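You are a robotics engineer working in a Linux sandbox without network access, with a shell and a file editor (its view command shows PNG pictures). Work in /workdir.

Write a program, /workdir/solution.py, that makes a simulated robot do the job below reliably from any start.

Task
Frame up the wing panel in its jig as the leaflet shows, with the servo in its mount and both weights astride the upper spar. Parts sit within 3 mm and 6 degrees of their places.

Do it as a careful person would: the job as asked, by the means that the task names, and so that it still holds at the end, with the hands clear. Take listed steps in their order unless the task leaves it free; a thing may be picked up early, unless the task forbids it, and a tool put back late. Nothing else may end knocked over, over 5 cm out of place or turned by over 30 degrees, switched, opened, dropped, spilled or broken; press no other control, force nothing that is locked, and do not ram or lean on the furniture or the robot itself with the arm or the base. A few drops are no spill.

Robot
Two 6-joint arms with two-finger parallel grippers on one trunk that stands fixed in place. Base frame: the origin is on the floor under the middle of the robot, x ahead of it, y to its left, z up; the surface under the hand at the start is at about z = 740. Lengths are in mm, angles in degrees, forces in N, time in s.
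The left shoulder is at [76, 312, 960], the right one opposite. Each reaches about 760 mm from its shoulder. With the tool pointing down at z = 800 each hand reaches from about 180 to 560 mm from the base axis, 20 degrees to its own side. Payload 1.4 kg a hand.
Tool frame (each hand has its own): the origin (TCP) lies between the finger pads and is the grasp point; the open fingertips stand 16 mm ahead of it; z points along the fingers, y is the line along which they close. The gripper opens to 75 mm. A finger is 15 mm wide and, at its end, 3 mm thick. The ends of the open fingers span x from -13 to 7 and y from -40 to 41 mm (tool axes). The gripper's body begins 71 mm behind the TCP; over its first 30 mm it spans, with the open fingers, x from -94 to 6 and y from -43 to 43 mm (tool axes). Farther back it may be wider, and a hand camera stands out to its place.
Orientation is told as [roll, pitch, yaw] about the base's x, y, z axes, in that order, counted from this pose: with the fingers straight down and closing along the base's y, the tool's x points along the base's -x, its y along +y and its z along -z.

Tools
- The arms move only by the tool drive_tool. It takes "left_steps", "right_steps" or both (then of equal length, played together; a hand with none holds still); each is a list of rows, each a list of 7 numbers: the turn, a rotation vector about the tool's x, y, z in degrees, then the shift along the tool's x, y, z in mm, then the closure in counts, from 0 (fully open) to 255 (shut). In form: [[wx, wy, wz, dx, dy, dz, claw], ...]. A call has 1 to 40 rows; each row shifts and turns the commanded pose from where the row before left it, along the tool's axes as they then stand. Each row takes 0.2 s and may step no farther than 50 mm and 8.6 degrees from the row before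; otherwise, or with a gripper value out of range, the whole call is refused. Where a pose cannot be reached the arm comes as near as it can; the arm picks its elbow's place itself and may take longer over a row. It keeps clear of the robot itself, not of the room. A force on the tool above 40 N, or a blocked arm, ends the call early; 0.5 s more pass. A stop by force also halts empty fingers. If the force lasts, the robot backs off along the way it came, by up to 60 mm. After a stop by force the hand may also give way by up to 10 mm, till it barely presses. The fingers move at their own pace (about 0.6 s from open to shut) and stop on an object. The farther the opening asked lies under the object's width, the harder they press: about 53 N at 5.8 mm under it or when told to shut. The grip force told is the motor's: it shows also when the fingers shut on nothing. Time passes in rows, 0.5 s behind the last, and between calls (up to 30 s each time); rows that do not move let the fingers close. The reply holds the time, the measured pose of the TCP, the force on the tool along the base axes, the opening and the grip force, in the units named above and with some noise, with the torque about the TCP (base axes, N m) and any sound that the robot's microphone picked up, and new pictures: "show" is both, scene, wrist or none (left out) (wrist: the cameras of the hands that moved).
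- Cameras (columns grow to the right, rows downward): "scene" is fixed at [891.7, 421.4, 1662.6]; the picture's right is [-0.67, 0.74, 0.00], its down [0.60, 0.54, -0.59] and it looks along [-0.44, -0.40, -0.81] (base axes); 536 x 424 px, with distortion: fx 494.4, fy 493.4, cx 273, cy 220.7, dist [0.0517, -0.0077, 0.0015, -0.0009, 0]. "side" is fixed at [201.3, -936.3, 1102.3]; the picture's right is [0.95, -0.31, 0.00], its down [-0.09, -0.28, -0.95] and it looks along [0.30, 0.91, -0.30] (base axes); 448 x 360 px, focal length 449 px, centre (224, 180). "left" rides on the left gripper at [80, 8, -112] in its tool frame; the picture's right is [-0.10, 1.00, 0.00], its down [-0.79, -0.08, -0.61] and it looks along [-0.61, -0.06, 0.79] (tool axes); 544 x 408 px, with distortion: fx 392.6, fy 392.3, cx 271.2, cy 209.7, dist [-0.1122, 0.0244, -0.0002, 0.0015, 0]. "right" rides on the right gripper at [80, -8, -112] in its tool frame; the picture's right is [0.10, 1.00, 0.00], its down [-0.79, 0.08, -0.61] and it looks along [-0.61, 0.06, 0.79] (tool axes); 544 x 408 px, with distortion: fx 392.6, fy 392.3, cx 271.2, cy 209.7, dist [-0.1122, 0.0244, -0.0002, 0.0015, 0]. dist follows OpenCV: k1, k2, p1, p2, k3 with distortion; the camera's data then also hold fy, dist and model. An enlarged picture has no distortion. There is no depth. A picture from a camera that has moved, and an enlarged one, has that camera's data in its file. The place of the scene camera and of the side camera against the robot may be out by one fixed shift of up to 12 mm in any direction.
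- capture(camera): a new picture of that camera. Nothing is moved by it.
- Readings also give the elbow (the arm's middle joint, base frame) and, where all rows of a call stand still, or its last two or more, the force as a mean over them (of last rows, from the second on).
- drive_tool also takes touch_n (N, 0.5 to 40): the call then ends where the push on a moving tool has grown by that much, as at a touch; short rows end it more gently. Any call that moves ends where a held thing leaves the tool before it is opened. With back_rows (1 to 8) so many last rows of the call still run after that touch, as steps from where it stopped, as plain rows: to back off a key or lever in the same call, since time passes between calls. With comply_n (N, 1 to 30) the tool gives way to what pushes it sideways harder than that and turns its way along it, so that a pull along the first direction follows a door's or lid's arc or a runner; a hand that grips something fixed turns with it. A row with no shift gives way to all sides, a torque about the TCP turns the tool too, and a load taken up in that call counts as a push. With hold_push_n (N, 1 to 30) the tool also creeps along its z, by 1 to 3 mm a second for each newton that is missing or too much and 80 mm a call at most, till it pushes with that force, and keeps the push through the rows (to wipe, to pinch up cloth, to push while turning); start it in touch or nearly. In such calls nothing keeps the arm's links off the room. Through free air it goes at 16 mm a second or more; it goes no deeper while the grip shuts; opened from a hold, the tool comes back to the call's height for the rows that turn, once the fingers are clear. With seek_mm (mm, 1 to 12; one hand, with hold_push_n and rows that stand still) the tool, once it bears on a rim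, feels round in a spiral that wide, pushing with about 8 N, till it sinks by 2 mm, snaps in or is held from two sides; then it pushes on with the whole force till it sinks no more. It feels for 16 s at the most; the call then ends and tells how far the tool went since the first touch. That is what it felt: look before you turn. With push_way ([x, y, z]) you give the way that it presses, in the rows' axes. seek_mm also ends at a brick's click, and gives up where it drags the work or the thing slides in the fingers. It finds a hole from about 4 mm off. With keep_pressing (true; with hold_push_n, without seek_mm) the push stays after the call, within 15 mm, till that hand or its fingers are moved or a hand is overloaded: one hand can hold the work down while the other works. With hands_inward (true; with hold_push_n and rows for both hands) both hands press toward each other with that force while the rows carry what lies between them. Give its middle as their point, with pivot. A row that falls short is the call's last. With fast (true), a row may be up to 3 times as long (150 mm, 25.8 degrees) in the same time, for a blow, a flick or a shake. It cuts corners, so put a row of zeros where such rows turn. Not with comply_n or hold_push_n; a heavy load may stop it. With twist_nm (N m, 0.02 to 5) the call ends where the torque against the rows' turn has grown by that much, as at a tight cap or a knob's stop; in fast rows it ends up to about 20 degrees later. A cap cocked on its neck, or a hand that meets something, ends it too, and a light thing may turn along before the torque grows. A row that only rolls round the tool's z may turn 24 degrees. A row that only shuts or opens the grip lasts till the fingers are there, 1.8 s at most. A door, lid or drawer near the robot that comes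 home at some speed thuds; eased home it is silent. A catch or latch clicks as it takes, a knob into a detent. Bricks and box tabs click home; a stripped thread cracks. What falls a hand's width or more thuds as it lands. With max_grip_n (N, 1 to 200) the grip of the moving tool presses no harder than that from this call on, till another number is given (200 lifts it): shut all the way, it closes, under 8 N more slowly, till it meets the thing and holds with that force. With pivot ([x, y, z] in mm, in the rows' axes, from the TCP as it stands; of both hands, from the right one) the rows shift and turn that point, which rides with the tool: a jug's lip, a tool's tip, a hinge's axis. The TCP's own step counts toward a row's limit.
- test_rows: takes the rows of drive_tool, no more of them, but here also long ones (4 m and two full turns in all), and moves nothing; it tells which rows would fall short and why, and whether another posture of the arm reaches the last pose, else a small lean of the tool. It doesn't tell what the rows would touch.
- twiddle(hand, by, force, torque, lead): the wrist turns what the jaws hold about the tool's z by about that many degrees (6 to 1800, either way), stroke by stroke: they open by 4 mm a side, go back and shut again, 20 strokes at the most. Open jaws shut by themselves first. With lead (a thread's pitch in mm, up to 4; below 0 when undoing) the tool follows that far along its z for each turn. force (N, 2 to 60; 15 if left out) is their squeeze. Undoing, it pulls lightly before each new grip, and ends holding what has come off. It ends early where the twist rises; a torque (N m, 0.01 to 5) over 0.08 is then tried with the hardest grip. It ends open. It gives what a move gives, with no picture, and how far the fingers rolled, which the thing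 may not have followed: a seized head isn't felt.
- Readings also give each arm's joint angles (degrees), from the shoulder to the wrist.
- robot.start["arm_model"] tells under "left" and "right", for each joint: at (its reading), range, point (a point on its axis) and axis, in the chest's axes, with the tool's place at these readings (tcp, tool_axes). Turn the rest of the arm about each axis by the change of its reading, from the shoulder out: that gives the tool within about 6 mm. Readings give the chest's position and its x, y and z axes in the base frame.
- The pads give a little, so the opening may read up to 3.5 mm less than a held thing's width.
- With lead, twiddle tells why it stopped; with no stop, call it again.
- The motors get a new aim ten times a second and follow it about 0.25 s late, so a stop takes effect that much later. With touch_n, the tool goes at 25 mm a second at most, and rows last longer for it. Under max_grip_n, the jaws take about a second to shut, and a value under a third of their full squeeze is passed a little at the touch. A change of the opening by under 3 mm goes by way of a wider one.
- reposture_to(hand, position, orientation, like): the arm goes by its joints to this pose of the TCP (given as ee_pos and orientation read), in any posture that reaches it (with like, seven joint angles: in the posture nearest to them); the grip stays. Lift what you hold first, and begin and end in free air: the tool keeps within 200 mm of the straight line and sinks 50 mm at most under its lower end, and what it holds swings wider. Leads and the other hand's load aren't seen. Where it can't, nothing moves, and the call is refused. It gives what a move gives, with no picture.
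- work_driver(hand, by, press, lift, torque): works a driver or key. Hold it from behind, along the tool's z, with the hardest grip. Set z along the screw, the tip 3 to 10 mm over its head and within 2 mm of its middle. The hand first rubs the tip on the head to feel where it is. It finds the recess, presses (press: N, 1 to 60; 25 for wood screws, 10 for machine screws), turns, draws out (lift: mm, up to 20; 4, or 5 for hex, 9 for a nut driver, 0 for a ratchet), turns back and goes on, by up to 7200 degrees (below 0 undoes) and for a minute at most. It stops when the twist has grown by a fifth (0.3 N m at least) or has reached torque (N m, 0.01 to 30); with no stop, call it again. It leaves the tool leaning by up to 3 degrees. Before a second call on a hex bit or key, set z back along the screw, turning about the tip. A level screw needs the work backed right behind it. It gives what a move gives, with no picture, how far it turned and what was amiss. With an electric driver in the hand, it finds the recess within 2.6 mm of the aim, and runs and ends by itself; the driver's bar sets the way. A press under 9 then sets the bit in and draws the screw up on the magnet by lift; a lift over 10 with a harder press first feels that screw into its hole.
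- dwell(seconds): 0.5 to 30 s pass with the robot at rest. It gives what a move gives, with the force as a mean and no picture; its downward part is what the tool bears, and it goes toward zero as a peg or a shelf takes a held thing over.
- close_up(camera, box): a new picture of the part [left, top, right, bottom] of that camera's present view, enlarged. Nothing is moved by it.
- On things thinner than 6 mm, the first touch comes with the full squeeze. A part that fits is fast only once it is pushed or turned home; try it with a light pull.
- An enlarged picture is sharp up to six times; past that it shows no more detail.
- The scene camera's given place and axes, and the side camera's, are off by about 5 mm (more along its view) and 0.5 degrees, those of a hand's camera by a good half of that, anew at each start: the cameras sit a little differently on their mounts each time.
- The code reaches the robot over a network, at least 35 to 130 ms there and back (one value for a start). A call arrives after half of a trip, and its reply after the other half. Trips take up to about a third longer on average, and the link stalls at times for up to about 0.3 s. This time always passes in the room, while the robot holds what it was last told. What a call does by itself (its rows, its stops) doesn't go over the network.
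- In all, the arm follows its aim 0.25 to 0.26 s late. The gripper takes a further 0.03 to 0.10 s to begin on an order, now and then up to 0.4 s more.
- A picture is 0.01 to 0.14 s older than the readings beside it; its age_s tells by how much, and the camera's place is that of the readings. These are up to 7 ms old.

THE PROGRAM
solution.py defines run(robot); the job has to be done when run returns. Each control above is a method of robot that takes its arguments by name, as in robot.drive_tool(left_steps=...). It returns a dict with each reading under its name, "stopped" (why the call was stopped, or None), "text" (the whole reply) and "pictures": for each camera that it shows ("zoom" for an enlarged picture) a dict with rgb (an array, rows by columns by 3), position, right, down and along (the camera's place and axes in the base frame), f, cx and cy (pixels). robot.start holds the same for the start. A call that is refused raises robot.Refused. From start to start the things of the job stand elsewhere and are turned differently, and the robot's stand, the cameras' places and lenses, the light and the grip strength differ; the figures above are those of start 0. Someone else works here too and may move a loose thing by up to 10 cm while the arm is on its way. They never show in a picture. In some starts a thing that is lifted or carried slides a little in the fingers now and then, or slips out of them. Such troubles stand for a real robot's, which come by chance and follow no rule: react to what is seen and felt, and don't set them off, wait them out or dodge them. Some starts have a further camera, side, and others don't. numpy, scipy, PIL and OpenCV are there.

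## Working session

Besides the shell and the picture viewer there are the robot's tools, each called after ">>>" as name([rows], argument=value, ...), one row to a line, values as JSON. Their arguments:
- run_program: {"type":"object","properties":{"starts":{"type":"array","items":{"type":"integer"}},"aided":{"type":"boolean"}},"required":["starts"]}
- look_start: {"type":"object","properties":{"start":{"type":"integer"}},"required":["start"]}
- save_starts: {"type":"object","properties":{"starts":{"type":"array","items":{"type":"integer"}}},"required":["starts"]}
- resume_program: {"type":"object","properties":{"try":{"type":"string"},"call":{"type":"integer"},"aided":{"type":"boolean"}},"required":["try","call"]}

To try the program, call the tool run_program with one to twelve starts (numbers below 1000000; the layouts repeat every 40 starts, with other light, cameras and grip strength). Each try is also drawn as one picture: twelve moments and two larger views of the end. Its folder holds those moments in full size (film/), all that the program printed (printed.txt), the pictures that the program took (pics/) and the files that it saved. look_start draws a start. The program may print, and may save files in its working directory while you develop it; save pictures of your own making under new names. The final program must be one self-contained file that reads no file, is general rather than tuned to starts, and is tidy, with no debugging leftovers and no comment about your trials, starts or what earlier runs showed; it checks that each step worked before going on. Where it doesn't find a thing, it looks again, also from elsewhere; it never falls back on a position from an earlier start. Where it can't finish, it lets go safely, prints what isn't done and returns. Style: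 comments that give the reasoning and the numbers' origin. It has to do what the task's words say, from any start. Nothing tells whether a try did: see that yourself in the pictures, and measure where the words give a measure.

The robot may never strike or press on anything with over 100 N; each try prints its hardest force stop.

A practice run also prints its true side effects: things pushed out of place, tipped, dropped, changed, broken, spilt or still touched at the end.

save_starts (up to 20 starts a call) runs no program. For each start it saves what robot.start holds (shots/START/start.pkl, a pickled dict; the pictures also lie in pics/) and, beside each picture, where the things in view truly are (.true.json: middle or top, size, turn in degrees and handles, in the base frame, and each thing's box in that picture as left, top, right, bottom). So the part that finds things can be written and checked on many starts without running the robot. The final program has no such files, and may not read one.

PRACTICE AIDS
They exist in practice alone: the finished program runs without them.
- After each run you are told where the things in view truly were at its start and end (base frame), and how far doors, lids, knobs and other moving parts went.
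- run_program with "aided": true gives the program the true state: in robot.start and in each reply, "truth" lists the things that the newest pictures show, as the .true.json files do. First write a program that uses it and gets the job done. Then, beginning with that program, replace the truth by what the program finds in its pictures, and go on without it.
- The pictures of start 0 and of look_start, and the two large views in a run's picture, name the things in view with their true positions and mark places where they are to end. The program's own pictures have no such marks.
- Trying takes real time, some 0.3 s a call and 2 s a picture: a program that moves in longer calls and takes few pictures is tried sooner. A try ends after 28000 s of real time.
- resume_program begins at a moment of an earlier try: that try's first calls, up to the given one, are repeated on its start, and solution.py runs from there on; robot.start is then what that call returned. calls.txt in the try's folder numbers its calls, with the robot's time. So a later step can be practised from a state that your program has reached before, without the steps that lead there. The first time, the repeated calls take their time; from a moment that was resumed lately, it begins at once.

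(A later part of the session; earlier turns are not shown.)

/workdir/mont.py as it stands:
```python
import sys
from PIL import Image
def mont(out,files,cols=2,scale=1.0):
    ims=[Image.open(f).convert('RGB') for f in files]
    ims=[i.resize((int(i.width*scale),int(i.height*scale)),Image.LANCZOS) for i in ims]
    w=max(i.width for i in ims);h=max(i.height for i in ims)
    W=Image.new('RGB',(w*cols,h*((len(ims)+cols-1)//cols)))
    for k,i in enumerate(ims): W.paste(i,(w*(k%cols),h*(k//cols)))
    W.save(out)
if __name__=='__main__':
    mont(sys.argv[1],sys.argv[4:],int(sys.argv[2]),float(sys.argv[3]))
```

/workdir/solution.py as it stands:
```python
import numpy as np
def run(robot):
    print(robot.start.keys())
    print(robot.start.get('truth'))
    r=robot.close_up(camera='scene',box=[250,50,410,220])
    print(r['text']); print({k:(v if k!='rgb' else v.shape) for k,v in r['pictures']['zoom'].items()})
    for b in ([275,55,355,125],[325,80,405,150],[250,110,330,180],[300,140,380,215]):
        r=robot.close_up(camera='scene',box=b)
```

View /workdir/pics/m.png

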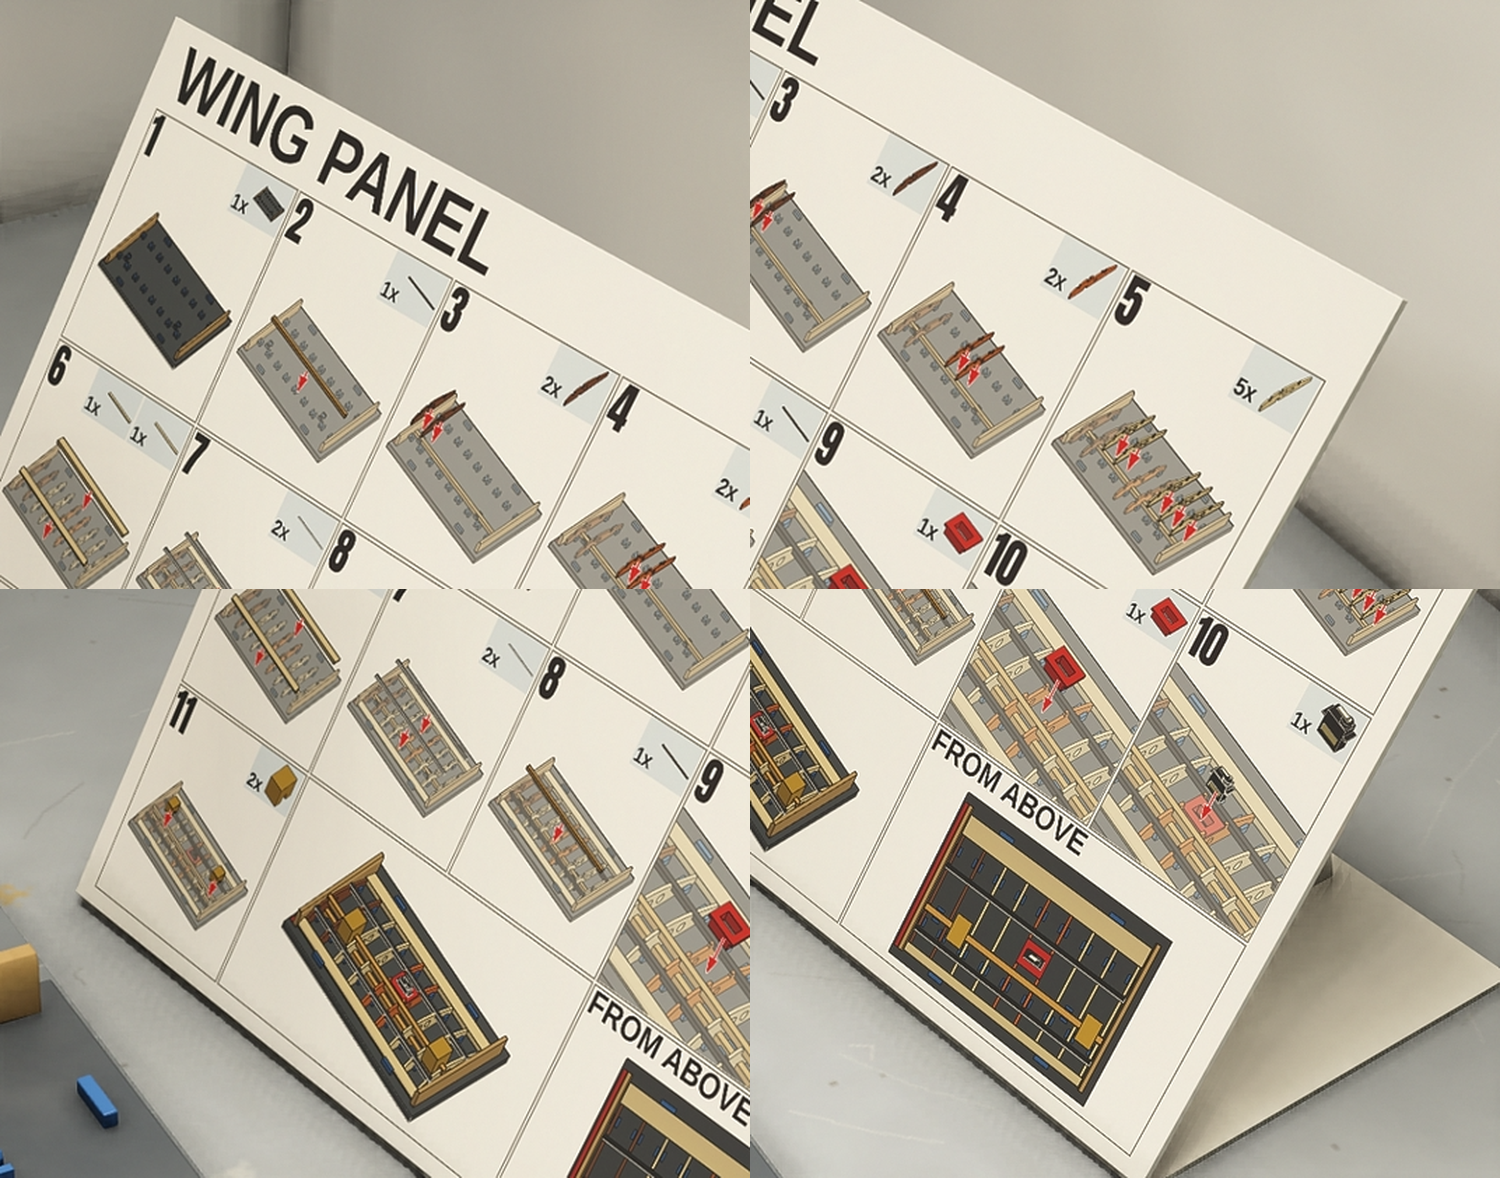

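View /workdir/pics/scenes1.png

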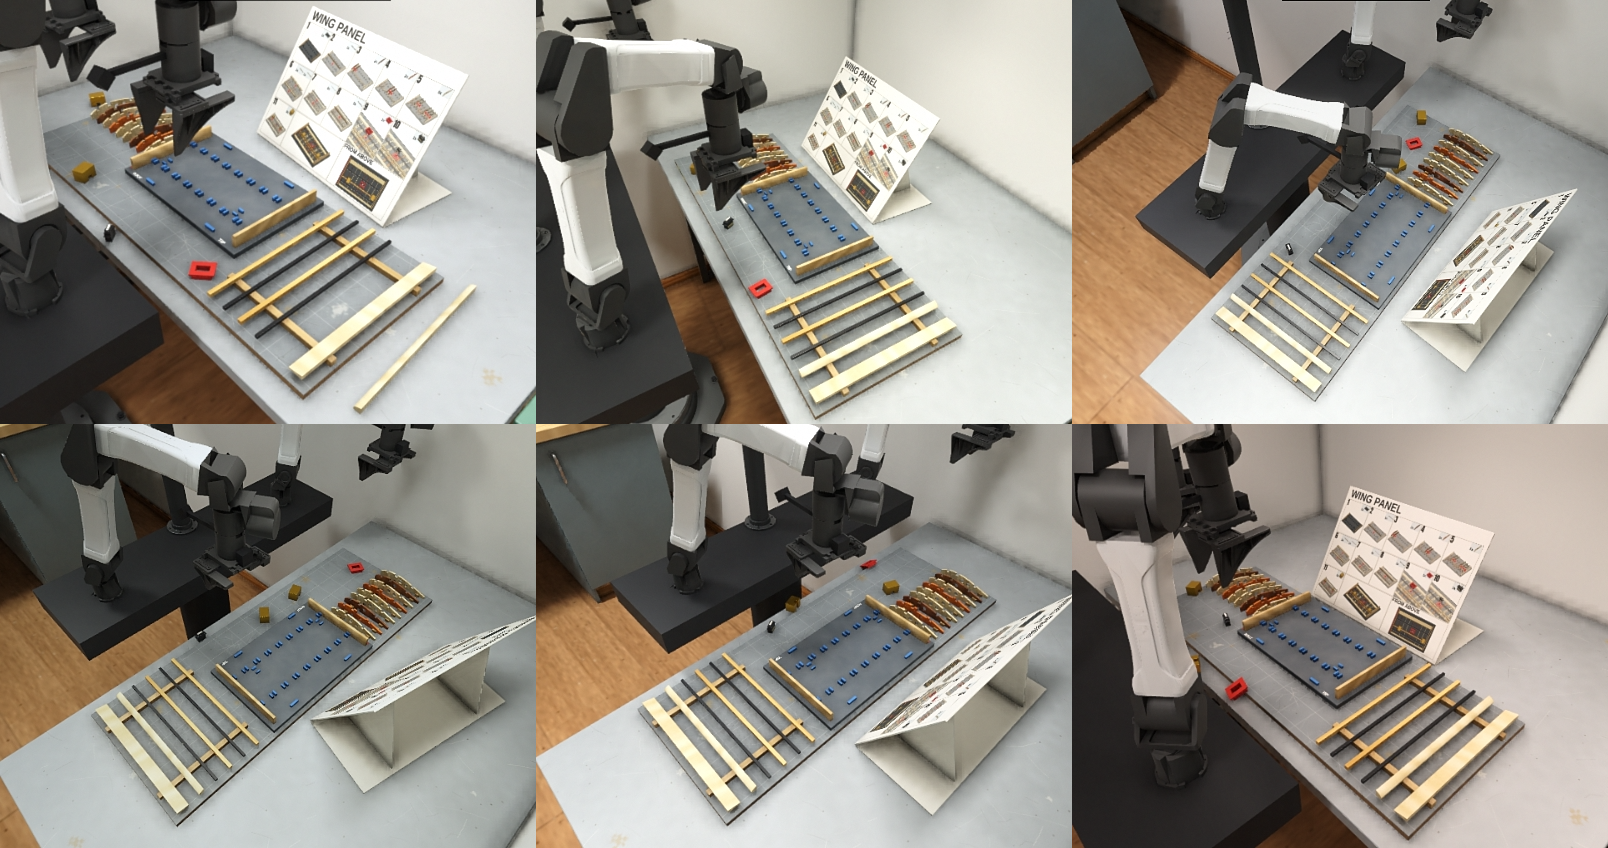

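View /workdir/pics/scenes2.png

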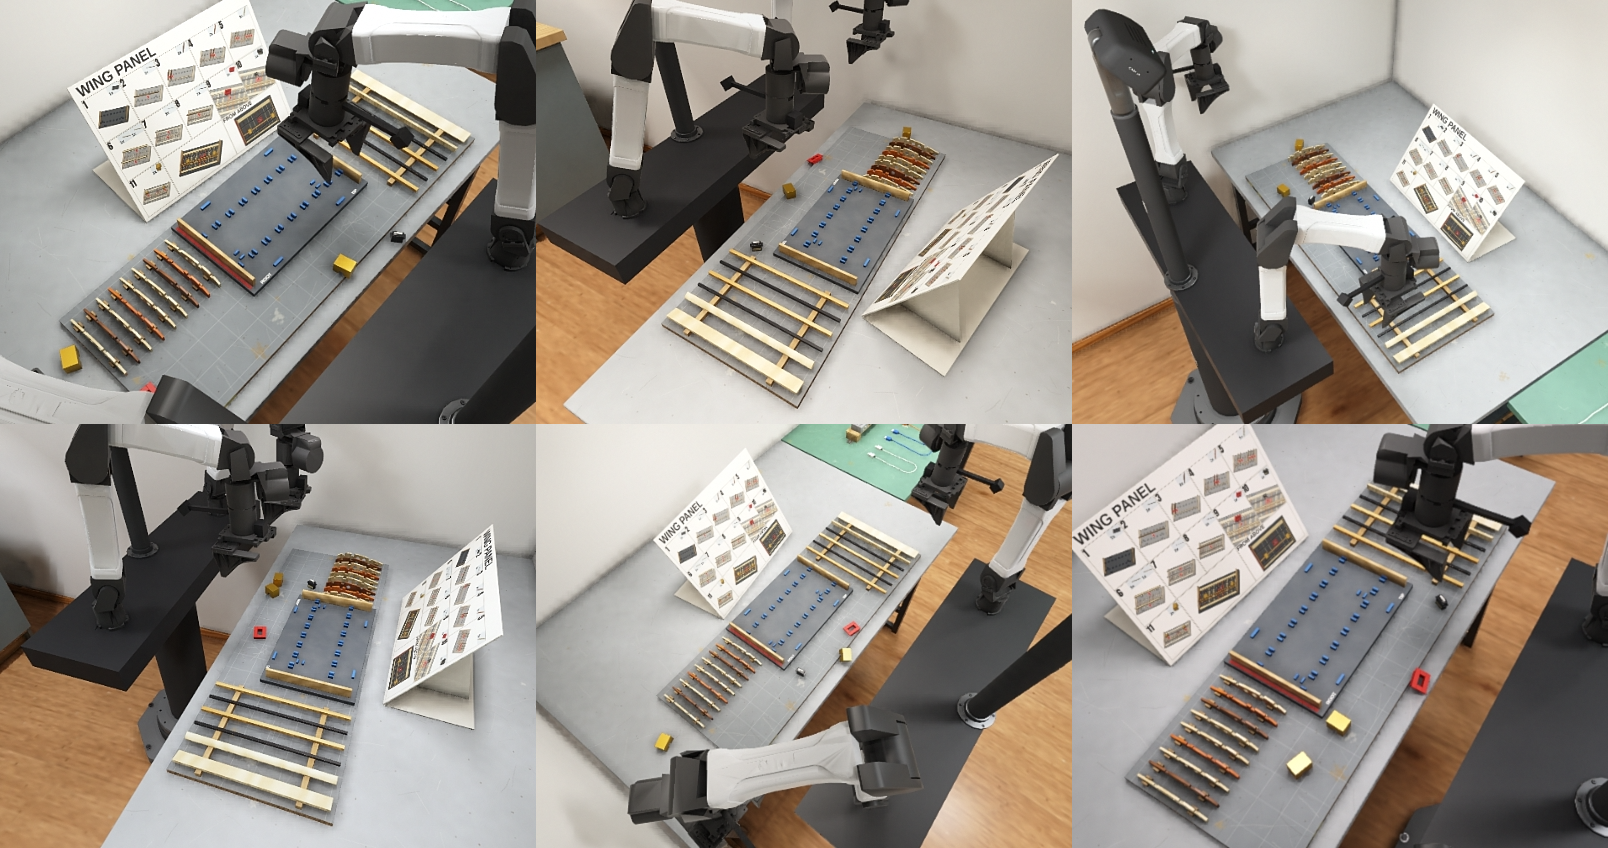

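```bash
cd /workdir; python3 -c "
import json,glob,pickle
import numpy as np
for s in range(20):
    d=pickle.load(open('shots/%d/start.pkl'%s,'rb'))
    seen={}
    for f in glob.glob('shots/%d/pics/*true.json'%s):
        for t in json.load(open(f))['things']:
            seen[(t['name'],tuple(t['centre']))]=t
    T=sorted(seen.values(),key=lambda t:t['centre'][1])
    ribs=[t for t in T if 'rib' in t['name']]
    oth=[t for t in T if 'rib' not in t['name']]
    print(s,list(d['pictures']),d['pictures']['scene']['position'],d['left_ee_pos'],d['right_ee_pos'],d['chest position'],d['chest axes'][0])
    print('    ribs',ribs[0]['centre'],''.join(t['name'][1] for t in ribs),set(t['yaw'] for t in ribs))
    print('    ',[(t['name'][:4],*[int(v) for v in t['centre']],int(t['yaw']),t['tilt']) for t in oth if t['yaw']!=0], ''.join(t['name'][0] for t in oth if t['yaw']==0),[t['centre'] for t in oth if t['name'][0]=='t'])
"
```

```text
0 ['scene', 'right', 'left', 'side'] [ 891.7  421.4 1662.6] [253.3, 477.4, 972.1] [307.7, -127.9, 972.5] [-0.0, 0.0, 960.0] [1.0, 0.0004, 0.0]
    ribs [502.0, 141.0, 766.0] arraarara {-90.0}
     [('serv', 264, -239, 757, 40, 32)] tlcscs [[432.0, -474.0, 768.0]]
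1 ['scene', 'right', 'left', 'side'] [ 184.9 -922.7 1562.4] [257.1, 469.7, 971.8] [254.2, -101.7, 1013.7] [-0.1, -0.0, 960.0] [1.0, 0.0, 0.0]
    ribs [502.0, 91.0, 766.0] arraarara {-90.0}
     [('lead', 546, -612, 746, 13, 0), ('serv', 330, 234, 757, 68, 0)] tcscs [[432.0, -524.0, 768.0]]
2 ['scene', 'right', 'left', 'side'] [  -93.4 -1176.3  2190.6] [285.3, 421.7, 970.4] [226.7, -499.6, 972.3] [0.1, -0.2, 959.9] [1.0, 0.0, 0.0]
    ribs [502.0, 41.0, 766.0] arraarara {-90.0}
     [('serv', 288, -66, 757, 142, 0)] tlcscs [[432.0, -574.0, 768.0]]
3 ['scene', 'right', 'left', 'side'] [  178.8 -1156.9  1775.5] [278.6, 441.9, 1007.3] [295.6, -156.6, 972.5] [0.2, 0.1, 959.9] [1.0, 0.0004, 0.0]
    ribs [552.0, 91.0, 766.0] arraarara {-90.0}
     [('lead', 476, -612, 746, 167, 0), ('serv', 326, -140, 757, -122, 0)] tcscs [[482.0, -524.0, 768.0]]
4 ['scene', 'right', 'left', 'side'] [ 198.9 -927.6 1889.5] [274.7, 444.4, 971.9] [294.5, -156.3, 1030.7] [0.0, -0.1, 959.9] [1.0, 0.0, 0.0]
    ribs [552.0, 91.0, 766.0] arraarara {-90.0}
     [('serv', 312, -92, 756, -112, 30)] tlcscs [[482.0, -524.0, 768.0]]
5 ['scene', 'right', 'left', 'side'] [ 252.6 -861.4 1704.9] [292.9, 418.5, 978.5] [287.6, -170.6, 1021.1] [-0.1, -0.0, 960.0] [1.0, 0.0, 0.0]
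    ribs [502.0, 41.0, 766.0] arraarara {-90.0}
     [('lead', 472, -693, 746, -7, 0), ('serv', 268, -56, 757, -66, 0)] tcscs [[432.0, -574.0, 768.0]]
6 ['scene', 'right', 'left', 'side'] [ -60.4 -893.7 1411.1] [321.1, 97.5, 972.7] [317.6, -234.9, 972.8] [-0.0, 0.1, 959.9] [1.0, 0.0, 0.0]
    ribs [502.0, 41.0, 766.0] arraarara {-90.0}
     [('lead', 463, -650, 746, -176, 0), ('serv', 308, -324, 757, -47, 0)] tcscs [[432.0, -574.0, 768.0]]
7 ['scene', 'right', 'left', 'side'] [ 159.4 -807.8 1475.9] [262.8, 461.2, 1001.8] [296.8, -156.2, 972.7] [0.0, 0.0, 959.9] [1.0, 0.0004, 0.0]
    ribs [552.0, 91.0, 766.0] arraarara {-90.0}
     [('serv', 344, -262, 757, 9, 0)] tlcscs [[482.0, -524.0, 768.0]]
8 ['scene', 'right', 'left', 'side'] [ 760.9 -660.6 2009.2] [260.6, 463.3, 1011.4] [315.8, -109.0, 973.0] [-0.0, -0.1, 959.9] [1.0, 0.0, 0.0]
    ribs [452.0, 141.0, 766.0] arraarara {-90.0}
     [('serv', 321, 258, 757, -124, 0)] tlcscs [[382.0, -474.0, 768.0]]
9 ['scene', 'right', 'left', 'side'] [ 905.5 -527.1 1594.6] [257.0, 471.4, 971.8] [309.5, -128.8, 972.6] [-0.1, -0.1, 959.9] [1.0, 0.0004, 0.0]
    ribs [502.0, 141.0, 766.0] arraarara {-90.0}
     [('serv', 362, 325, 757, -121, 0)] tlcscs [[432.0, -474.0, 768.0]]
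10 ['scene', 'right', 'left', 'side'] [ 852.9 -639.8 1538.7] [275.1, 447.5, 1023.9] [308.7, -124.3, 972.8] [0.2, -0.1, 959.9] [1.0, 0.0, 0.0]
    ribs [452.0, 91.0, 766.0] arraarara {-90.0}
     [('serv', 211, 191, 754, 85, 34)] tlcscs [[382.0, -524.0, 768.0]]
11 ['scene', 'right', 'left', 'side'] [ -58.  -775.6 1395.1] [287.0, 170.8, 1000.9] [254.2, -97.6, 1022.2] [0.1, 0.0, 960.1] [1.0, 0.0, 0.0]
    ribs [502.0, 91.0, 766.0] arraarara {-90.0}
     [('serv', 259, -101, 754, -16, 27)] tlcscs [[432.0, -524.0, 768.0]]
12 ['scene', 'right', 'left', 'side'] [  17.8  365.  1724.7] [287.3, 420.9, 991.4] [346.3, -192.6, 972.4] [0.1, 0.1, 960.0] [1.0, 0.0, 0.0]
    ribs [502.0, 41.0, 766.0] arraarara {-90.0}
     [('serv', 366, 265, 757, -5, 0)] tlcscs [[432.0, -574.0, 768.0]]
13 ['scene', 'right', 'left', 'side'] [ 754.7 -675.4 1487.5] [242.6, 490.0, 971.6] [271.0, -50.4, 972.6] [-0.1, -0.1, 959.8] [1.0, 0.0, 0.0]
    ribs [502.0, 191.0, 766.0] arraarara {-90.0}
     [('serv', 259, 203, 754, -116, 25)] tlcscs [[432.0, -424.0, 768.0]]
14 ['scene', 'right', 'left', 'side'] [ -205.6 -1052.5  2127.8] [239.8, 489.4, 1019.4] [280.7, -433.6, 972.6] [-0.1, -0.1, 959.9] [1.0, 0.0004, 0.0]
    ribs [552.0, 141.0, 766.0] arraarara {-90.0}
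     [('serv', 328, 92, 757, 142, 0)] tlcscs [[482.0, -474.0, 768.0]]
15 ['scene', 'right', 'left', 'side'] [ 631.2 -844.1 1469.8] [310.7, 119.9, 972.8] [296.8, -144.1, 973.1] [0.1, 0.2, 959.9] [1.0, 0.0004, 0.0]
    ribs [552.0, 91.0, 766.0] arraarara {-90.0}
     [('serv', 359, -126, 757, 108, 0)] tlcscs [[482.0, -524.0, 768.0]]
16 ['scene', 'right', 'left', 'side'] [  94.6  464.2 1717.9] [223.4, 504.7, 971.6] [290.6, -417.5, 971.2] [0.0, 0.0, 960.0] [1.0, 0.0, 0.0]
    ribs [552.0, 191.0, 766.0] arraarara {-90.0}
     [('serv', 340, -64, 757, -105, 0)] tlcscs [[482.0, -424.0, 768.0]]
17 ['scene', 'right', 'left', 'side'] [ 148.2  417.6 1727.5] [274.7, 443.4, 969.9] [332.6, -213.6, 972.6] [0.2, 0.0, 960.2] [1.0, 0.0, 0.0]
    ribs [552.0, 91.0, 766.0] arraarara {-90.0}
     [('serv', 301, -98, 752, 105, 26)] tlcscs [[482.0, -524.0, 768.0]]
18 ['scene', 'right', 'left', 'side'] [  561.4 -1150.5  1558.4] [240.6, 487.4, 972.2] [265.1, -72.6, 972.7] [0.1, 0.0, 960.1] [1.0, 0.0, 0.0]
    ribs [452.0, 141.0, 766.0] arraarara {-90.0}
     [('serv', 253, -71, 757, 145, 0)] tlcscs [[382.0, -474.0, 768.0]]
19 ['scene', 'right', 'left', 'side'] [ 673.8 -681.9 1540.9] [241.0, 486.6, 966.0] [279.0, -440.5, 999.2] [-0.2, 0.1, 960.2] [1.0, 0.0004, 0.0]
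    ribs [552.0, 191.0, 766.0] arraarara {-90.0}
     [('serv', 363, 155, 757, 134, 0)] tlcscs [[482.0, -424.0, 768.0]]
```

```bash
cd /workdir; mkdir -p dev; cat > dev/xlib.py <<'E'
import numpy as np, pickle, time
from scipy.spatial.transform import Rotation as Rot
R0=np.diag([-1.,1,-1])
def rpy2R(o): return Rot.from_euler('xyz',o,degrees=True).as_matrix()@R0
def R2rpy(R): return Rot.from_matrix(R@R0).as_euler('xyz',degrees=True)
LOG=[]
class X:
    def __init__(s,robot):
        s.r=robot; s.last=robot.start
        s.cmd={h:(np.array(s.last[h+'_ee_pos']),rpy2R(s.last[h+'_orientation'])) for h in ('left','right')}
        s.claw={'left':0,'right':0}
        LOG.append(('start',None,robot.start))
    def rows(s,h,p,R,step=30,turn=6,n=None):
        p0,Ra=s.cmd[h]; p=np.array(p,float)
        rv=Rot.from_matrix(Ra.T@R).as_rotvec()
        n=n or max(1,int(np.ceil(max(np.linalg.norm(p-p0)/step,np.degrees(np.linalg.norm(rv))/turn))))
        rows=[];Rc=Ra
        for i in range(n):
            rows.append([*map(float,np.degrees(rv)/n),*map(float,Rc.T@(p-p0)/n),s.claw[h]])
            Rc=Rc@Rot.from_rotvec(rv/n).as_matrix()
        s.cmd[h]=(p,R)
        return rows
    def go(s,h,p,o,still=1,quiet=False,step=30,turn=6,**kw):
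        rows=s.rows(h,p,rpy2R(o),step,turn)+[[0,0,0,0,0,0,s.claw[h]]]*still
        r=s.r.drive_tool(**{h+'_steps':rows},**kw); s.last=r
        LOG.append(('go',(h,p,o,s.claw[h]),r))
        if not quiet: print(h,'cmd',np.round(p,1),np.round(o,1),'err',np.round(np.array(r[h+'_ee_pos'])-p,1),np.round(np.array(r[h+'_orientation'])-o,1),'F',r[h+'_ft_force'],'q',r[h+'_joint angles'],'w',r[h+'_gripper_width'],'t',r['t'],r['stopped'])
        return r
    def cap(s,h):
        r=s.r.capture(camera=h); LOG.append(('cap',h,r)); return r
    def zoom(s,h,box):
        r=s.r.close_up(camera=h,box=[int(b) for b in box]); LOG.append(('zoom',(h,box),r)); return r
    def tiles(s,h,box,nx,ny):
        l,t,r,b=box
        for j in range(ny):
            for i in range(nx):
                s.zoom(h,[l+(r-l)*i/nx,t+(b-t)*j/ny,l+(r-l)*(i+1)/nx,t+(b-t)*(j+1)/ny])
    def save(s): pickle.dump(LOG,open('log.pkl','wb'))
E
cat dev/xlib.py > solution.py; cat >> solution.py <<'E'
def run(robot):
    x=X(robot)
    t=time.time()
    r=x.go('right',[300,-300,950],[0,0,0]); print(r['text']); print(time.time()-t)
    x.go('right',[380,-160,930],[0,0,0]); x.cap('right')
    x.go('right',[420,-160,930],[0,-25,0]); x.cap('right')
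    x.go('right',[480,-160,960],[0,-50,0]); r=x.cap('right'); print(r['text'])
    x.go('right',[480,-160,1000],[0,-60,0]); r=x.cap('right')
    x.go('right',[420,-160,900],[0,0,0]); x.cap('right')
    x.go('right',[460,-160,860],[0,10,0]); x.cap('right')
    x.go('right',[460,-160,820],[0,0,0]); x.cap('right')
    r=x.zoom('right',[136,102,408,306]); print(r['text']);print({k:(v if k!='rgb' else v.shape) for k,v in r['pictures']['zoom'].items()})
    r=x.zoom('right',[0,0,544,408]); print(r['text']);print({k:(v if k!='rgb' else v.shape) for k,v in r['pictures']['zoom'].items()})
    for d in [1,1,1,1,1,1,-1,-1,-1,-1,-1,-1]:
        p,R=x.cmd['right']; x.go('right',p+[0,d,0],[0,0,0])
    for d in [1,1,1,1,1,1,-1,-1,-1,-1,-1,-1]:
        p,R=x.cmd['right']; x.go('right',p+[d,0,0],[0,0,0])
    for d in [1,1,1,1,1,1,-1,-1,-1,-1,-1,-1]:
        p,R=x.cmd['right']; x.go('right',p+[0,0,d],[0,0,0])
    x.go('left',[400,200,900],[0,0,0]); x.cap('left')
    x.go('left',[480,153,840],[0,-10,0]); x.cap('left')
    x.go('left',[480,200,860],[0,0,-70]); x.cap('left')
    print(time.time()-t)
    x.save()
E
```

```text
(no output)
```

>>> run_program(starts=[2], aided=true)

```text
start 2: the program ran to its end; ended at 59 s after 59 calls; force stops 0; side effects: none; picture: runs/003_start2/film.png
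truly, at the start (base frame, mm): brown root rib middle [502.0, 97.0, 766.0], turned -90.0 degrees; brown root rib middle [502.0, 237.0, 766.0], turned -90.0 degrees; balsa rib middle [502.0, 265.0, 766.0], turned -90.0 degrees; balsa rib middle [502.0, 41.0, 766.0], turned -90.0 degrees; orange servo rib middle [502.0, 181.0, 766.0], turned -90.0 degrees; orange servo rib middle [502.0, 69.0, 766.0], turned -90.0 degrees; balsa rib middle [502.0, 153.0, 766.0], turned -90.0 degrees; balsa rib middle [502.0, 209.0, 766.0], turned -90.0 degrees; balsa rib middle [502.0, 125.0, 766.0], turned -90.0 degrees; spruce spar middle [432.0, -382.0, 768.0], turned 0.0 degrees; spruce spar middle [432.0, -456.0, 768.0], turned 0.0 degrees; carbon spar middle [432.0, -419.0, 767.0], turned 0.0 degrees; carbon spar middle [432.0, -493.0, 767.0], turned 0.0 degrees; leading edge strip middle [432.0, -530.0, 770.0], turned 0.0 degrees; trailing edge strip middle [432.0, -574.0, 768.0], turned 0.0 degrees; servo mount middle [288.0, -66.0, 757.0], turned 142.0 degrees
truly, at the end (base frame, mm): brown root rib middle [502.0, 97.0, 766.0], turned -90.0 degrees; brown root rib middle [502.0, 237.0, 766.0], turned -90.0 degrees; balsa rib middle [502.0, 265.0, 766.0], turned -90.0 degrees; balsa rib middle [502.0, 41.0, 766.0], turned -90.0 degrees; orange servo rib middle [502.0, 181.0, 766.0], turned -90.0 degrees; orange servo rib middle [502.0, 69.0, 766.0], turned -90.0 degrees; balsa rib middle [502.0, 153.0, 766.0], turned -90.0 degrees; balsa rib middle [502.0, 209.0, 766.0], turned -90.0 degrees; balsa rib middle [502.0, 125.0, 766.0], turned -90.0 degrees; spruce spar middle [432.0, -382.0, 768.0], turned 0.0 degrees; spruce spar middle [432.0, -456.0, 768.0], turned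 0.0 degrees; carbon spar middle [432.0, -419.0, 767.0], turned 0.0 degrees; carbon spar middle [432.0, -493.0, 767.0], turned 0.0 degrees; leading edge strip middle [432.0, -530.0, 770.0], turned 0.0 degrees; trailing edge strip middle [432.0, -574.0, 768.0], turned 0.0 degrees; servo mount middle [288.0, -66.0, 757.0], turned 142.0 degrees
e
right cmd [ 460. -160.  820.] [0 0 0] err [-1.9  0.6 -2.4] [0.2 0.9 0. ] F [2.0, 1.1, 0.0] q [17.5, 50.8, 0.0, 69.0, 61.0, 89.6, 17.5] w 74.9 t 39.2 None
right cmd [ 460. -160.  821.] [0 0 0] err [-2.4  0.9 -3.1] [0.2 0.9 0. ] F [1.6, 0.8, 1.0] q [17.5, 50.7, 0.0, 69.1, 61.0, 89.6, 17.5] w 74.9 t 40.2 None
right cmd [ 460. -160.  822.] [0 0 0] err [-2.5  0.8 -3.8] [0.2 0.9 0. ] F [1.3, 0.7, 0.1] q [17.5, 50.6, 0.0, 69.2, 61.0, 89.6, 17.5] w 74.9 t 41.2 None
right cmd [ 460. -160.  823.] [0 0 0] err [-2.4  0.6 -4.5] [0.2 0.9 0. ] F [0.2, -0.3, -0.3] q [17.5, 50.6, 0.0, 69.1, 61.1, 89.6, 17.5] w 74.9 t 42.2 None
right cmd [ 460. -160.  824.] [0 0 0] err [-1.9  0.9 -3.5] [0.2 0.6 0. ] F [0.2, 1.0, -0.2] q [17.5, 50.3, 0.0, 69.1, 61.1, 89.6, 17.5] w 74.9 t 43.2 None
right cmd [ 460. -160.  825.] [0 0 0] err [-2.   0.6 -4.3] [0.2 0.7 0. ] F [1.2, 0.8, -0.1] q [17.5, 50.3, 0.0, 69.1, 61.2, 89.6, 17.5] w 74.9 t 44.1 None
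right cmd [ 460. -160.  826.] [0 0 0] err [-1.6  0.9 -4. ] [0.3 0.6 0. ] F [0.0, 0.7, -0.6] q [17.5, 50.3, 0.0, 68.8, 61.4, 89.6, 17.5] w 74.9 t 45.1 None
right cmd [ 460. -160.  825.] [0 0 0] err [-1.2  0.6 -3. ] [0.3 0.6 0. ] F [1.0, -0.3, -0.7] q [17.5, 50.3, 0.0, 68.8, 61.4, 89.6, 17.5] w 74.9 t 46.1 None
right cmd [ 460. -160.  824.] [0 0 0] err [-1.4  1.  -2.2] [0.3 0.6 0. ] F [0.5, 0.3, -0.1] q [17.5, 50.3, 0.0, 68.8, 61.4, 89.6, 17.5] w 74.9 t 47.1 None
right cmd [ 460. -160.  823.] [0 0 0] err [-1.3  0.8 -1.2] [0.3 0.5 0. ] F [-0.3, 0.0, -0.1] q [17.5, 50.3, 0.0, 68.8, 61.3, 89.6, 17.5] w 74.9 t 48.1 None
right cmd [ 460. -160.  822.] [0 0 0] err [-1.1  0.6 -0.5] [0.3 0.5 0. ] F [1.4, 0.2, 0.0] q [17.5, 50.3, 0.0, 68.8, 61.3, 89.6, 17.5] w 74.9 t 49.1 None
right cmd [ 460. -160.  821.] [0 0 0] err [-0.9  0.8  0.4] [0.3 0.5 0. ] F [0.4, 0.7, -0.7] q [17.5, 50.3, 0.0, 68.9, 61.1, 89.6, 17.5] w 74.9 t 50.1 None
right cmd [ 460. -160.  820.] [0 0 0] err [-1.6  0.8 -0.2] [0.3 0.5 0. ] F [1.4, -0.1, 0.2] q [17.5, 50.3, 0.0, 69.2, 60.9, 89.6, 17.5] w 74.9 t 51.1 None
left cmd [400 200 900] [0 0 0] err [ 1.7  1.2 -0.1] [-0.2 -0.3  0. ] F [0.5, 0.2, -1.1] q [14.4, 29.3, 0.0, 85.8, 64.5, 89.9, 14.4] w 75.1 t 53.7 None
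left cmd [480 153 840] [  0 -10   0] err [-0.4  1.5  0.9] [-0.4  0.3  0. ] F [-1.6, 0.1, 0.1] q [18.4, 43.8, 0.0, 75.1, 51.8, 92.7, 18.1] w 75.1 t 55.4 None
left cmd [480 200 860] [  0   0 -70] err [-0.2 -1.2 -1.1] [-0.1 -0.1  0.3] F [0.0, 0.5, -0.8] q [18.1, 46.0, 0.0, 67.9, 66.2, 89.9, -51.6] w 75.1 t 58.7 None
38.31599521636963
```

```bash
cd /workdir; R=$(ls -d runs/* | tail -1); ls $R $R/pics; cat $R/printed.txt
```

```text
runs/003_start2:
calls.txt
film
film.png
log.pkl
pics
printed.txt
solution.py

runs/003_start2/pics:
000_left.json
000_left.png
000_right.json
000_right.png
000_scene.json
000_scene.png
000_side.json
000_side.png
003_right.json
003_right.png
006_right.json
006_right.png
008_right.json
008_right.png
010_right.json
010_right.png
013_right.json
013_right.png
015_right.json
015_right.png
017_right.json
017_right.png
018_zoom.json
018_zoom.png
019_zoom.json
019_zoom.png
064_left.json
064_left.png
066_left.json
066_left.png
068_left.json
068_left.png
right cmd [ 300 -300  950] [0 0 0] err [-0.5 -0.9  1.3] [ 0.1  0.3 -0.1] F [-0.8, -0.1, -0.6] q [-0.3, 3.1, 0.0, 108.0, 69.2, 89.9, -0.2] w 74.9 t 2.4 None
t: 2.4
left_ee_pos: [285.2, 421.8, 970.4]
left_orientation: [0.8, 0.7, 0.1]
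left_ft_force: [-0.8, 0.6, -0.7]
left_torque: [-0.06, 0.01, 0.0]
left_gripper_width: 75.1
left_grip_force: 0.0
left_joint angles: [-23.8, 5.4, 0.0, 101.3, 73.7, 91.0, -23.8]
left_elbow: [101.0, 315.3, 1223.6]
right_ee_pos: [299.5, -300.9, 951.3]
right_orientation: [0.1, 0.3, -0.1]
right_ft_force: [-0.8, -0.1, -0.6]
right_torque: [-0.02, -0.02, 0.0]
right_gripper_width: 74.9
right_grip_force: 0.1
right_joint angles: [-0.3, 3.1, 0.0, 108.0, 69.2, 89.9, -0.2]
right_elbow: [94.2, -299.5, 1226.2]
right joints allow a turn about the tool's z of: [120.0, -120.0]
chest position: [0.1, -0.2, 959.9]
chest axes: [[1.0, 0.0, 0.0], [0.0, 1.0, 0.0], [0.0, 0.0, 1.0]]
1.4224119186401367
right cmd [ 380 -160  930] [0 0 0] err [0.4 0.2 0.1] [ 0.6 -0.2  0. ] F [-1.3, -0.4, 0.1] q [20.8, 26.4, 0.0, 83.2, 69.9, 89.5, 20.8] w 74.9 t 4.4 None
right cmd [ 420 -160  930] [  0 -25   0] err [-0.2 -0.8 -1.3] [ 0.3  0.6 -0.4] F [1.2, 0.8, 0.2] q [22.7, 13.9, 0.0, 101.3, 42.1, 99.1, 21.3] w 74.9 t 6.3 None
right cmd [ 480 -160  960] [  0 -50   0] err [ 0.5  0.6 -1.7] [-0.2  0.5 -0.3] F [1.4, 0.0, 0.4] q [23.7, 7.8, 0.0, 112.4, 12.9, 108.1, 16.1] w 74.9 t 8.2 None
taken
right cmd [ 480 -160 1000] [  0 -60   0] err [ 1.2 -0.8 -2. ] [ 0.2  0.6 -0.2] F [-1.9, -2.4, -0.8] q [24.9, 1.0, 0.0, 117.2, 4.8, 111.2, 13.4] w 74.9 t 9.5 None
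right cmd [ 420 -160  900] [0 0 0] err [0.6 0.7 1.5] [ 0.2 -0.5 -0.1] F [-0.9, 0.3, 0.1] q [19.2, 36.1, 0.0, 74.7, 68.6, 90.0, 19.2] w 74.9 t 12.3 None
right cmd [ 460 -160  860] [ 0 10  0] err [ 8.3  3.6 -6. ] [ 0.4 -2.4  0. ] F [-7.4, -1.2, -2.0] q [16.7, 61.3, 0.0, 42.4, 83.4, 87.4, 16.6] w 74.9 t 13.6 None
right cmd [ 460 -160  820] [0 0 0] err [4.4 0.9 2. ] [ 0.5 -0.1 -0.1] F [3.5, 0.7, 0.9] q [17.3, 50.9, 0.0, 67.7, 61.2, 89.6, 17.4] w 74.9 t 14.9 None
1.96 times; it has an f, cx and cy of its own
{'position': array([ 383.9, -167.7,  933. ]), 'right': array([-0.0949,  0.9955,  0.0085]), 'down': array([0.7871, 0.0699, 0.6129]), 'along': array([ 0.6096,  0.0649, -0.7902]), 'f': 768.2, 'cx': 270.9, 'cy': 216.3, 'age_s': 0.037, 'rgb': (410, 544, 3)}
0.92 times; it has an f, cx and cy of its own
{'position': array([ 383.8, -167.7,  933. ]), 'right': array([-0.0949,  0.9955,  0.0085]), 'down': array([0.7871, 0.0699, 0.6129]), 'along': array([ 0.6095,  0.0649, -0.7902]), 'f': 360.6, 'cx': 272.4, 'cy': 210.6, 'age_s': 0.026, 'rgb': (410, 544, 3)}
right cmd [ 460. -159.  820.] [0 0 0] err [-0.3 -0.7 -1.2] [0.3 0.7 0. ] F [1.2, -0.2, 0.4] q [17.4, 50.9, 0.0, 68.6, 61.1, 89.6, 17.4] w 74.9 t 16.2 None
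right cmd [ 460. -158.  820.] [0 0 0] err [-0.5 -0.7 -1.6] [0.3 0.6 0. ] F [3.3, 0.4, 0.5] q [17.5, 50.9, 0.0, 68.6, 61.1, 89.5, 17.5] w 74.9 t 17.2 None
right cmd [ 460. -157.  820.] [0 0 0] err [-1.3 -1.  -1.7] [0.2 0.7 0. ] F [1.2, 0.0, -1.4] q [17.6, 50.9, 0.0, 68.7, 61.1, 89.5, 17.6] w 74.9 t 18.2 None
right cmd [ 460. -156.  820.] [0 0 0] err [-1.7 -1.4 -1.4] [0.2 0.7 0. ] F [-0.2, 0.3, -0.8] q [17.7, 50.9, 0.0, 68.7, 61.1, 89.5, 17.7] w 74.9 t 19.2 None
right cmd [ 460. -155.  820.] [0 0 0] err [-1.4 -1.6 -1.3] [0.2 0.7 0. ] F [0.1, -0.1, 0.5] q [17.8, 50.9, 0.0, 68.6, 61.1, 89.5, 17.8] w 74.9 t 20.2 None
right cmd [ 460. -154.  820.] [0 0 0] err [-1.9 -1.2 -1.5] [0.3 0.7 0.1] F [-0.7, -0.6, -1.1] q [18.0, 50.9, 0.0, 68.6, 61.1, 89.5, 17.9] w 74.9 t 21.2 None
right cmd [ 460. -155.  820.] [0 0 0] err [-1.6 -0.5 -1.5] [0.3 0.6 0. ] F [-0.4, -0.2, 0.3] q [17.9, 50.9, 0.0, 68.6, 61.1, 89.5, 17.9] w 74.9 t 22.2 None
right cmd [ 460. -156.  820.] [0 0 0] err [-1.4  0.1 -1.8] [0.3 0.6 0. ] F [1.0, 0.8, 0.5] q [17.9, 50.9, 0.0, 68.6, 61.0, 89.6, 17.9] w 74.9 t 23.1 None
right cmd [ 460. -157.  820.] [0 0 0] err [-1.3  0.8 -1.9] [ 0.3  0.6 -0.1] F [1.4, 1.5, 0.2] q [17.8, 50.9, 0.0, 68.7, 61.0, 89.6, 17.9] w 74.9 t 24.1 None
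right cmd [ 460. -158.  820.] [0 0 0] err [-2.3  0.8 -1.7] [0.2 0.8 0. ] F [1.0, 1.5, 0.8] q [17.7, 50.8, 0.0, 68.9, 61.0, 89.6, 17.8] w 74.9 t 25.1 None
right cmd [ 460. -159.  820.] [0 0 0] err [-2.3  1.5 -1.8] [0.2 0.8 0. ] F [0.9, 1.3, -0.1] q [17.7, 50.8, 0.0, 68.9, 61.0, 89.6, 17.7] w 74.9 t 26.1 None
right cmd [ 460. -160.  820.] [0 0 0] err [-3.   1.1 -2.4] [0.2 1.  0. ] F [-1.2, 0.3, -1.1] q [17.6, 50.7, 0.0, 69.1, 61.0, 89.6, 17.6] w 74.9 t 27.1 None
right cmd [ 461. -160.  820.] [0 0 0] err [-2.5  1.6 -1.5] [0.3 0.6 0. ] F [-1.1, 0.0, -1.2] q [17.6, 50.7, 0.0, 68.9, 60.9, 89.6, 17.6] w 74.9 t 28.1 None
right cmd [ 462. -160.  820.] [0 0 0] err [-1.9  1.6 -0.8] [0.3 0.4 0. ] F [0.2, -0.5, -0.5] q [17.5, 50.7, 0.0, 68.6, 60.9, 89.6, 17.5] w 74.9 t 29.1 None
right cmd [ 463. -160.  820.] [0 0 0] err [-0.6  2.3  0.9] [0.5 0.  0. ] F [-1.4, -0.5, -0.3] q [17.5, 50.7, 0.0, 68.2, 60.9, 89.6, 17.5] w 74.9 t 30.1 None
right cmd [ 464. -160.  820.] [0 0 0] err [-0.2  2.5  2.5] [ 0.5 -0.2  0. ] F [-1.7, -0.6, -0.8] q [17.5, 50.8, 0.0, 67.8, 61.1, 89.6, 17.5] w 74.9 t 31.1 None
right cmd [ 465. -160.  820.] [0 0 0] err [0.4 2.9 1.7] [ 0.5 -0.3  0. ] F [-2.1, -1.2, 0.4] q [17.5, 51.2, 0.0, 67.1, 61.3, 89.6, 17.5] w 74.9 t 32.1 None
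right cmd [ 466. -160.  820.] [0 0 0] err [0.  2.5 2.5] [ 0.6 -0.3  0. ] F [-2.2, -0.9, 0.2] q [17.4, 51.2, 0.0, 66.8, 61.4, 89.6, 17.5] w 74.9 t 33.1 None
right cmd [ 465. -160.  820.] [0 0 0] err [1.1 2.6 2.6] [ 0.6 -0.4  0. ] F [0.9, 0.8, 0.8] q [17.4, 51.2, 0.0, 66.8, 61.4, 89.6, 17.5] w 74.9 t 34.1 None
right cmd [ 464. -160.  820.] [0 0 0] err [-0.9  1.7 -0.4] [0.4 0.2 0. ] F [0.3, 0.1, -0.8] q [17.4, 51.2, 0.0, 67.6, 61.3, 89.6, 17.5] w 74.9 t 35.1 None
right cmd [ 463. -160.  820.] [0 0 0] err [-1.4  1.6 -1. ] [0.3 0.5 0. ] F [2.0, 0.0, 0.3] q [17.5, 51.2, 0.0, 67.9, 61.3, 89.6, 17.5] w 74.9 t 36.1 None
right cmd [ 462. -160.  820.] [0 0 0] err [-1.6  1.1 -1.7] [0.2 0.7 0. ] F [1.0, 0.9, 0.7] q [17.5, 51.1, 0.0, 68.1, 61.3, 89.6, 17.5] w 74.9 t 37.1 None
right cmd [ 461. -160.  820.] [0 0 0] err [-2.2  0.7 -2.7] [0.2 0.8 0. ] F [0.6, 0.6, -0.4] q [17.5, 51.0, 0.0, 68.7, 61.0, 89.6, 17.5] w 74.9 t 38.2 None
right cmd [ 460. -160.  820.] [0 0 0] err [-1.9  0.6 -2.4] [0.2 0.9 0. ] F [2.0, 1.1, 0.0] q [17.5, 50.8, 0.0, 69.0, 61.0, 89.6, 17.5] w 74.9 t 39.2 None
right cmd [ 460. -160.  821.] [0 0 0] err [-2.4  0.9 -3.1] [0.2 0.9 0. ] F [1.6, 0.8, 1.0] q [17.5, 50.7, 0.0, 69.1, 61.0, 89.6, 17.5] w 74.9 t 40.2 None
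right cmd [ 460. -160.  822.] [0 0 0] err [-2.5  0.8 -3.8] [0.2 0.9 0. ] F [1.3, 0.7, 0.1] q [17.5, 50.6, 0.0, 69.2, 61.0, 89.6, 17.5] w 74.9 t 41.2 None
right cmd [ 460. -160.  823.] [0 0 0] err [-2.4  0.6 -4.5] [0.2 0.9 0. ] F [0.2, -0.3, -0.3] q [17.5, 50.6, 0.0, 69.1, 61.1, 89.6, 17.5] w 74.9 t 42.2 None
right cmd [ 460. -160.  824.] [0 0 0] err [-1.9  0.9 -3.5] [0.2 0.6 0. ] F [0.2, 1.0, -0.2] q [17.5, 50.3, 0.0, 69.1, 61.1, 89.6, 17.5] w 74.9 t 43.2 None
right cmd [ 460. -160.  825.] [0 0 0] err [-2.   0.6 -4.3] [0.2 0.7 0. ] F [1.2, 0.8, -0.1] q [17.5, 50.3, 0.0, 69.1, 61.2, 89.6, 17.5] w 74.9 t 44.1 None
right cmd [ 460. -160.  826.] [0 0 0] err [-1.6  0.9 -4. ] [0.3 0.6 0. ] F [0.0, 0.7, -0.6] q [17.5, 50.3, 0.0, 68.8, 61.4, 89.6, 17.5] w 74.9 t 45.1 None
right cmd [ 460. -160.  825.] [0 0 0] err [-1.2  0.6 -3. ] [0.3 0.6 0. ] F [1.0, -0.3, -0.7] q [17.5, 50.3, 0.0, 68.8, 61.4, 89.6, 17.5] w 74.9 t 46.1 None
right cmd [ 460. -160.  824.] [0 0 0] err [-1.4  1.  -2.2] [0.3 0.6 0. ] F [0.5, 0.3, -0.1] q [17.5, 50.3, 0.0, 68.8, 61.4, 89.6, 17.5] w 74.9 t 47.1 None
right cmd [ 460. -160.  823.] [0 0 0] err [-1.3  0.8 -1.2] [0.3 0.5 0. ] F [-0.3, 0.0, -0.1] q [17.5, 50.3, 0.0, 68.8, 61.3, 89.6, 17.5] w 74.9 t 48.1 None
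right cmd [ 460. -160.  822.] [0 0 0] err [-1.1  0.6 -0.5] [0.3 0.5 0. ] F [1.4, 0.2, 0.0] q [17.5, 50.3, 0.0, 68.8, 61.3, 89.6, 17.5] w 74.9 t 49.1 None
right cmd [ 460. -160.  821.] [0 0 0] err [-0.9  0.8  0.4] [0.3 0.5 0. ] F [0.4, 0.7, -0.7] q [17.5, 50.3, 0.0, 68.9, 61.1, 89.6, 17.5] w 74.9 t 50.1 None
right cmd [ 460. -160.  820.] [0 0 0] err [-1.6  0.8 -0.2] [0.3 0.5 0. ] F [1.4, -0.1, 0.2] q [17.5, 50.3, 0.0, 69.2, 60.9, 89.6, 17.5] w 74.9 t 51.1 None
left cmd [400 200 900] [0 0 0] err [ 1.7  1.2 -0.1] [-0.2 -0.3  0. ] F [0.5, 0.2, -1.1] q [14.4, 29.3, 0.0, 85.8, 64.5, 89.9, 14.4] w 75.1 t 53.7 None
left cmd [480 153 840] [  0 -10   0] err [-0.4  1.5  0.9] [-0.4  0.3  0. ] F [-1.6, 0.1, 0.1] q [18.4, 43.8, 0.0, 75.1, 51.8, 92.7, 18.1] w 75.1 t 55.4 None
left cmd [480 200 860] [  0   0 -70] err [-0.2 -1.2 -1.1] [-0.1 -0.1  0.3] F [0.0, 0.5, -0.8] q [18.1, 46.0, 0.0, 67.9, 66.2, 89.9, -51.6] w 75.1 t 58.7 None
38.31599521636963
```

```bash
cd /workdir; R=runs/003_start2/pics; python3 mont.py pics/m.png 3 1.0 $R/00[368]_right.png $R/01[0357]_right.png $R/06[46]_left.png $R/068_left.png $R/01[89]_zoom.png
```

```text
(no output)
```

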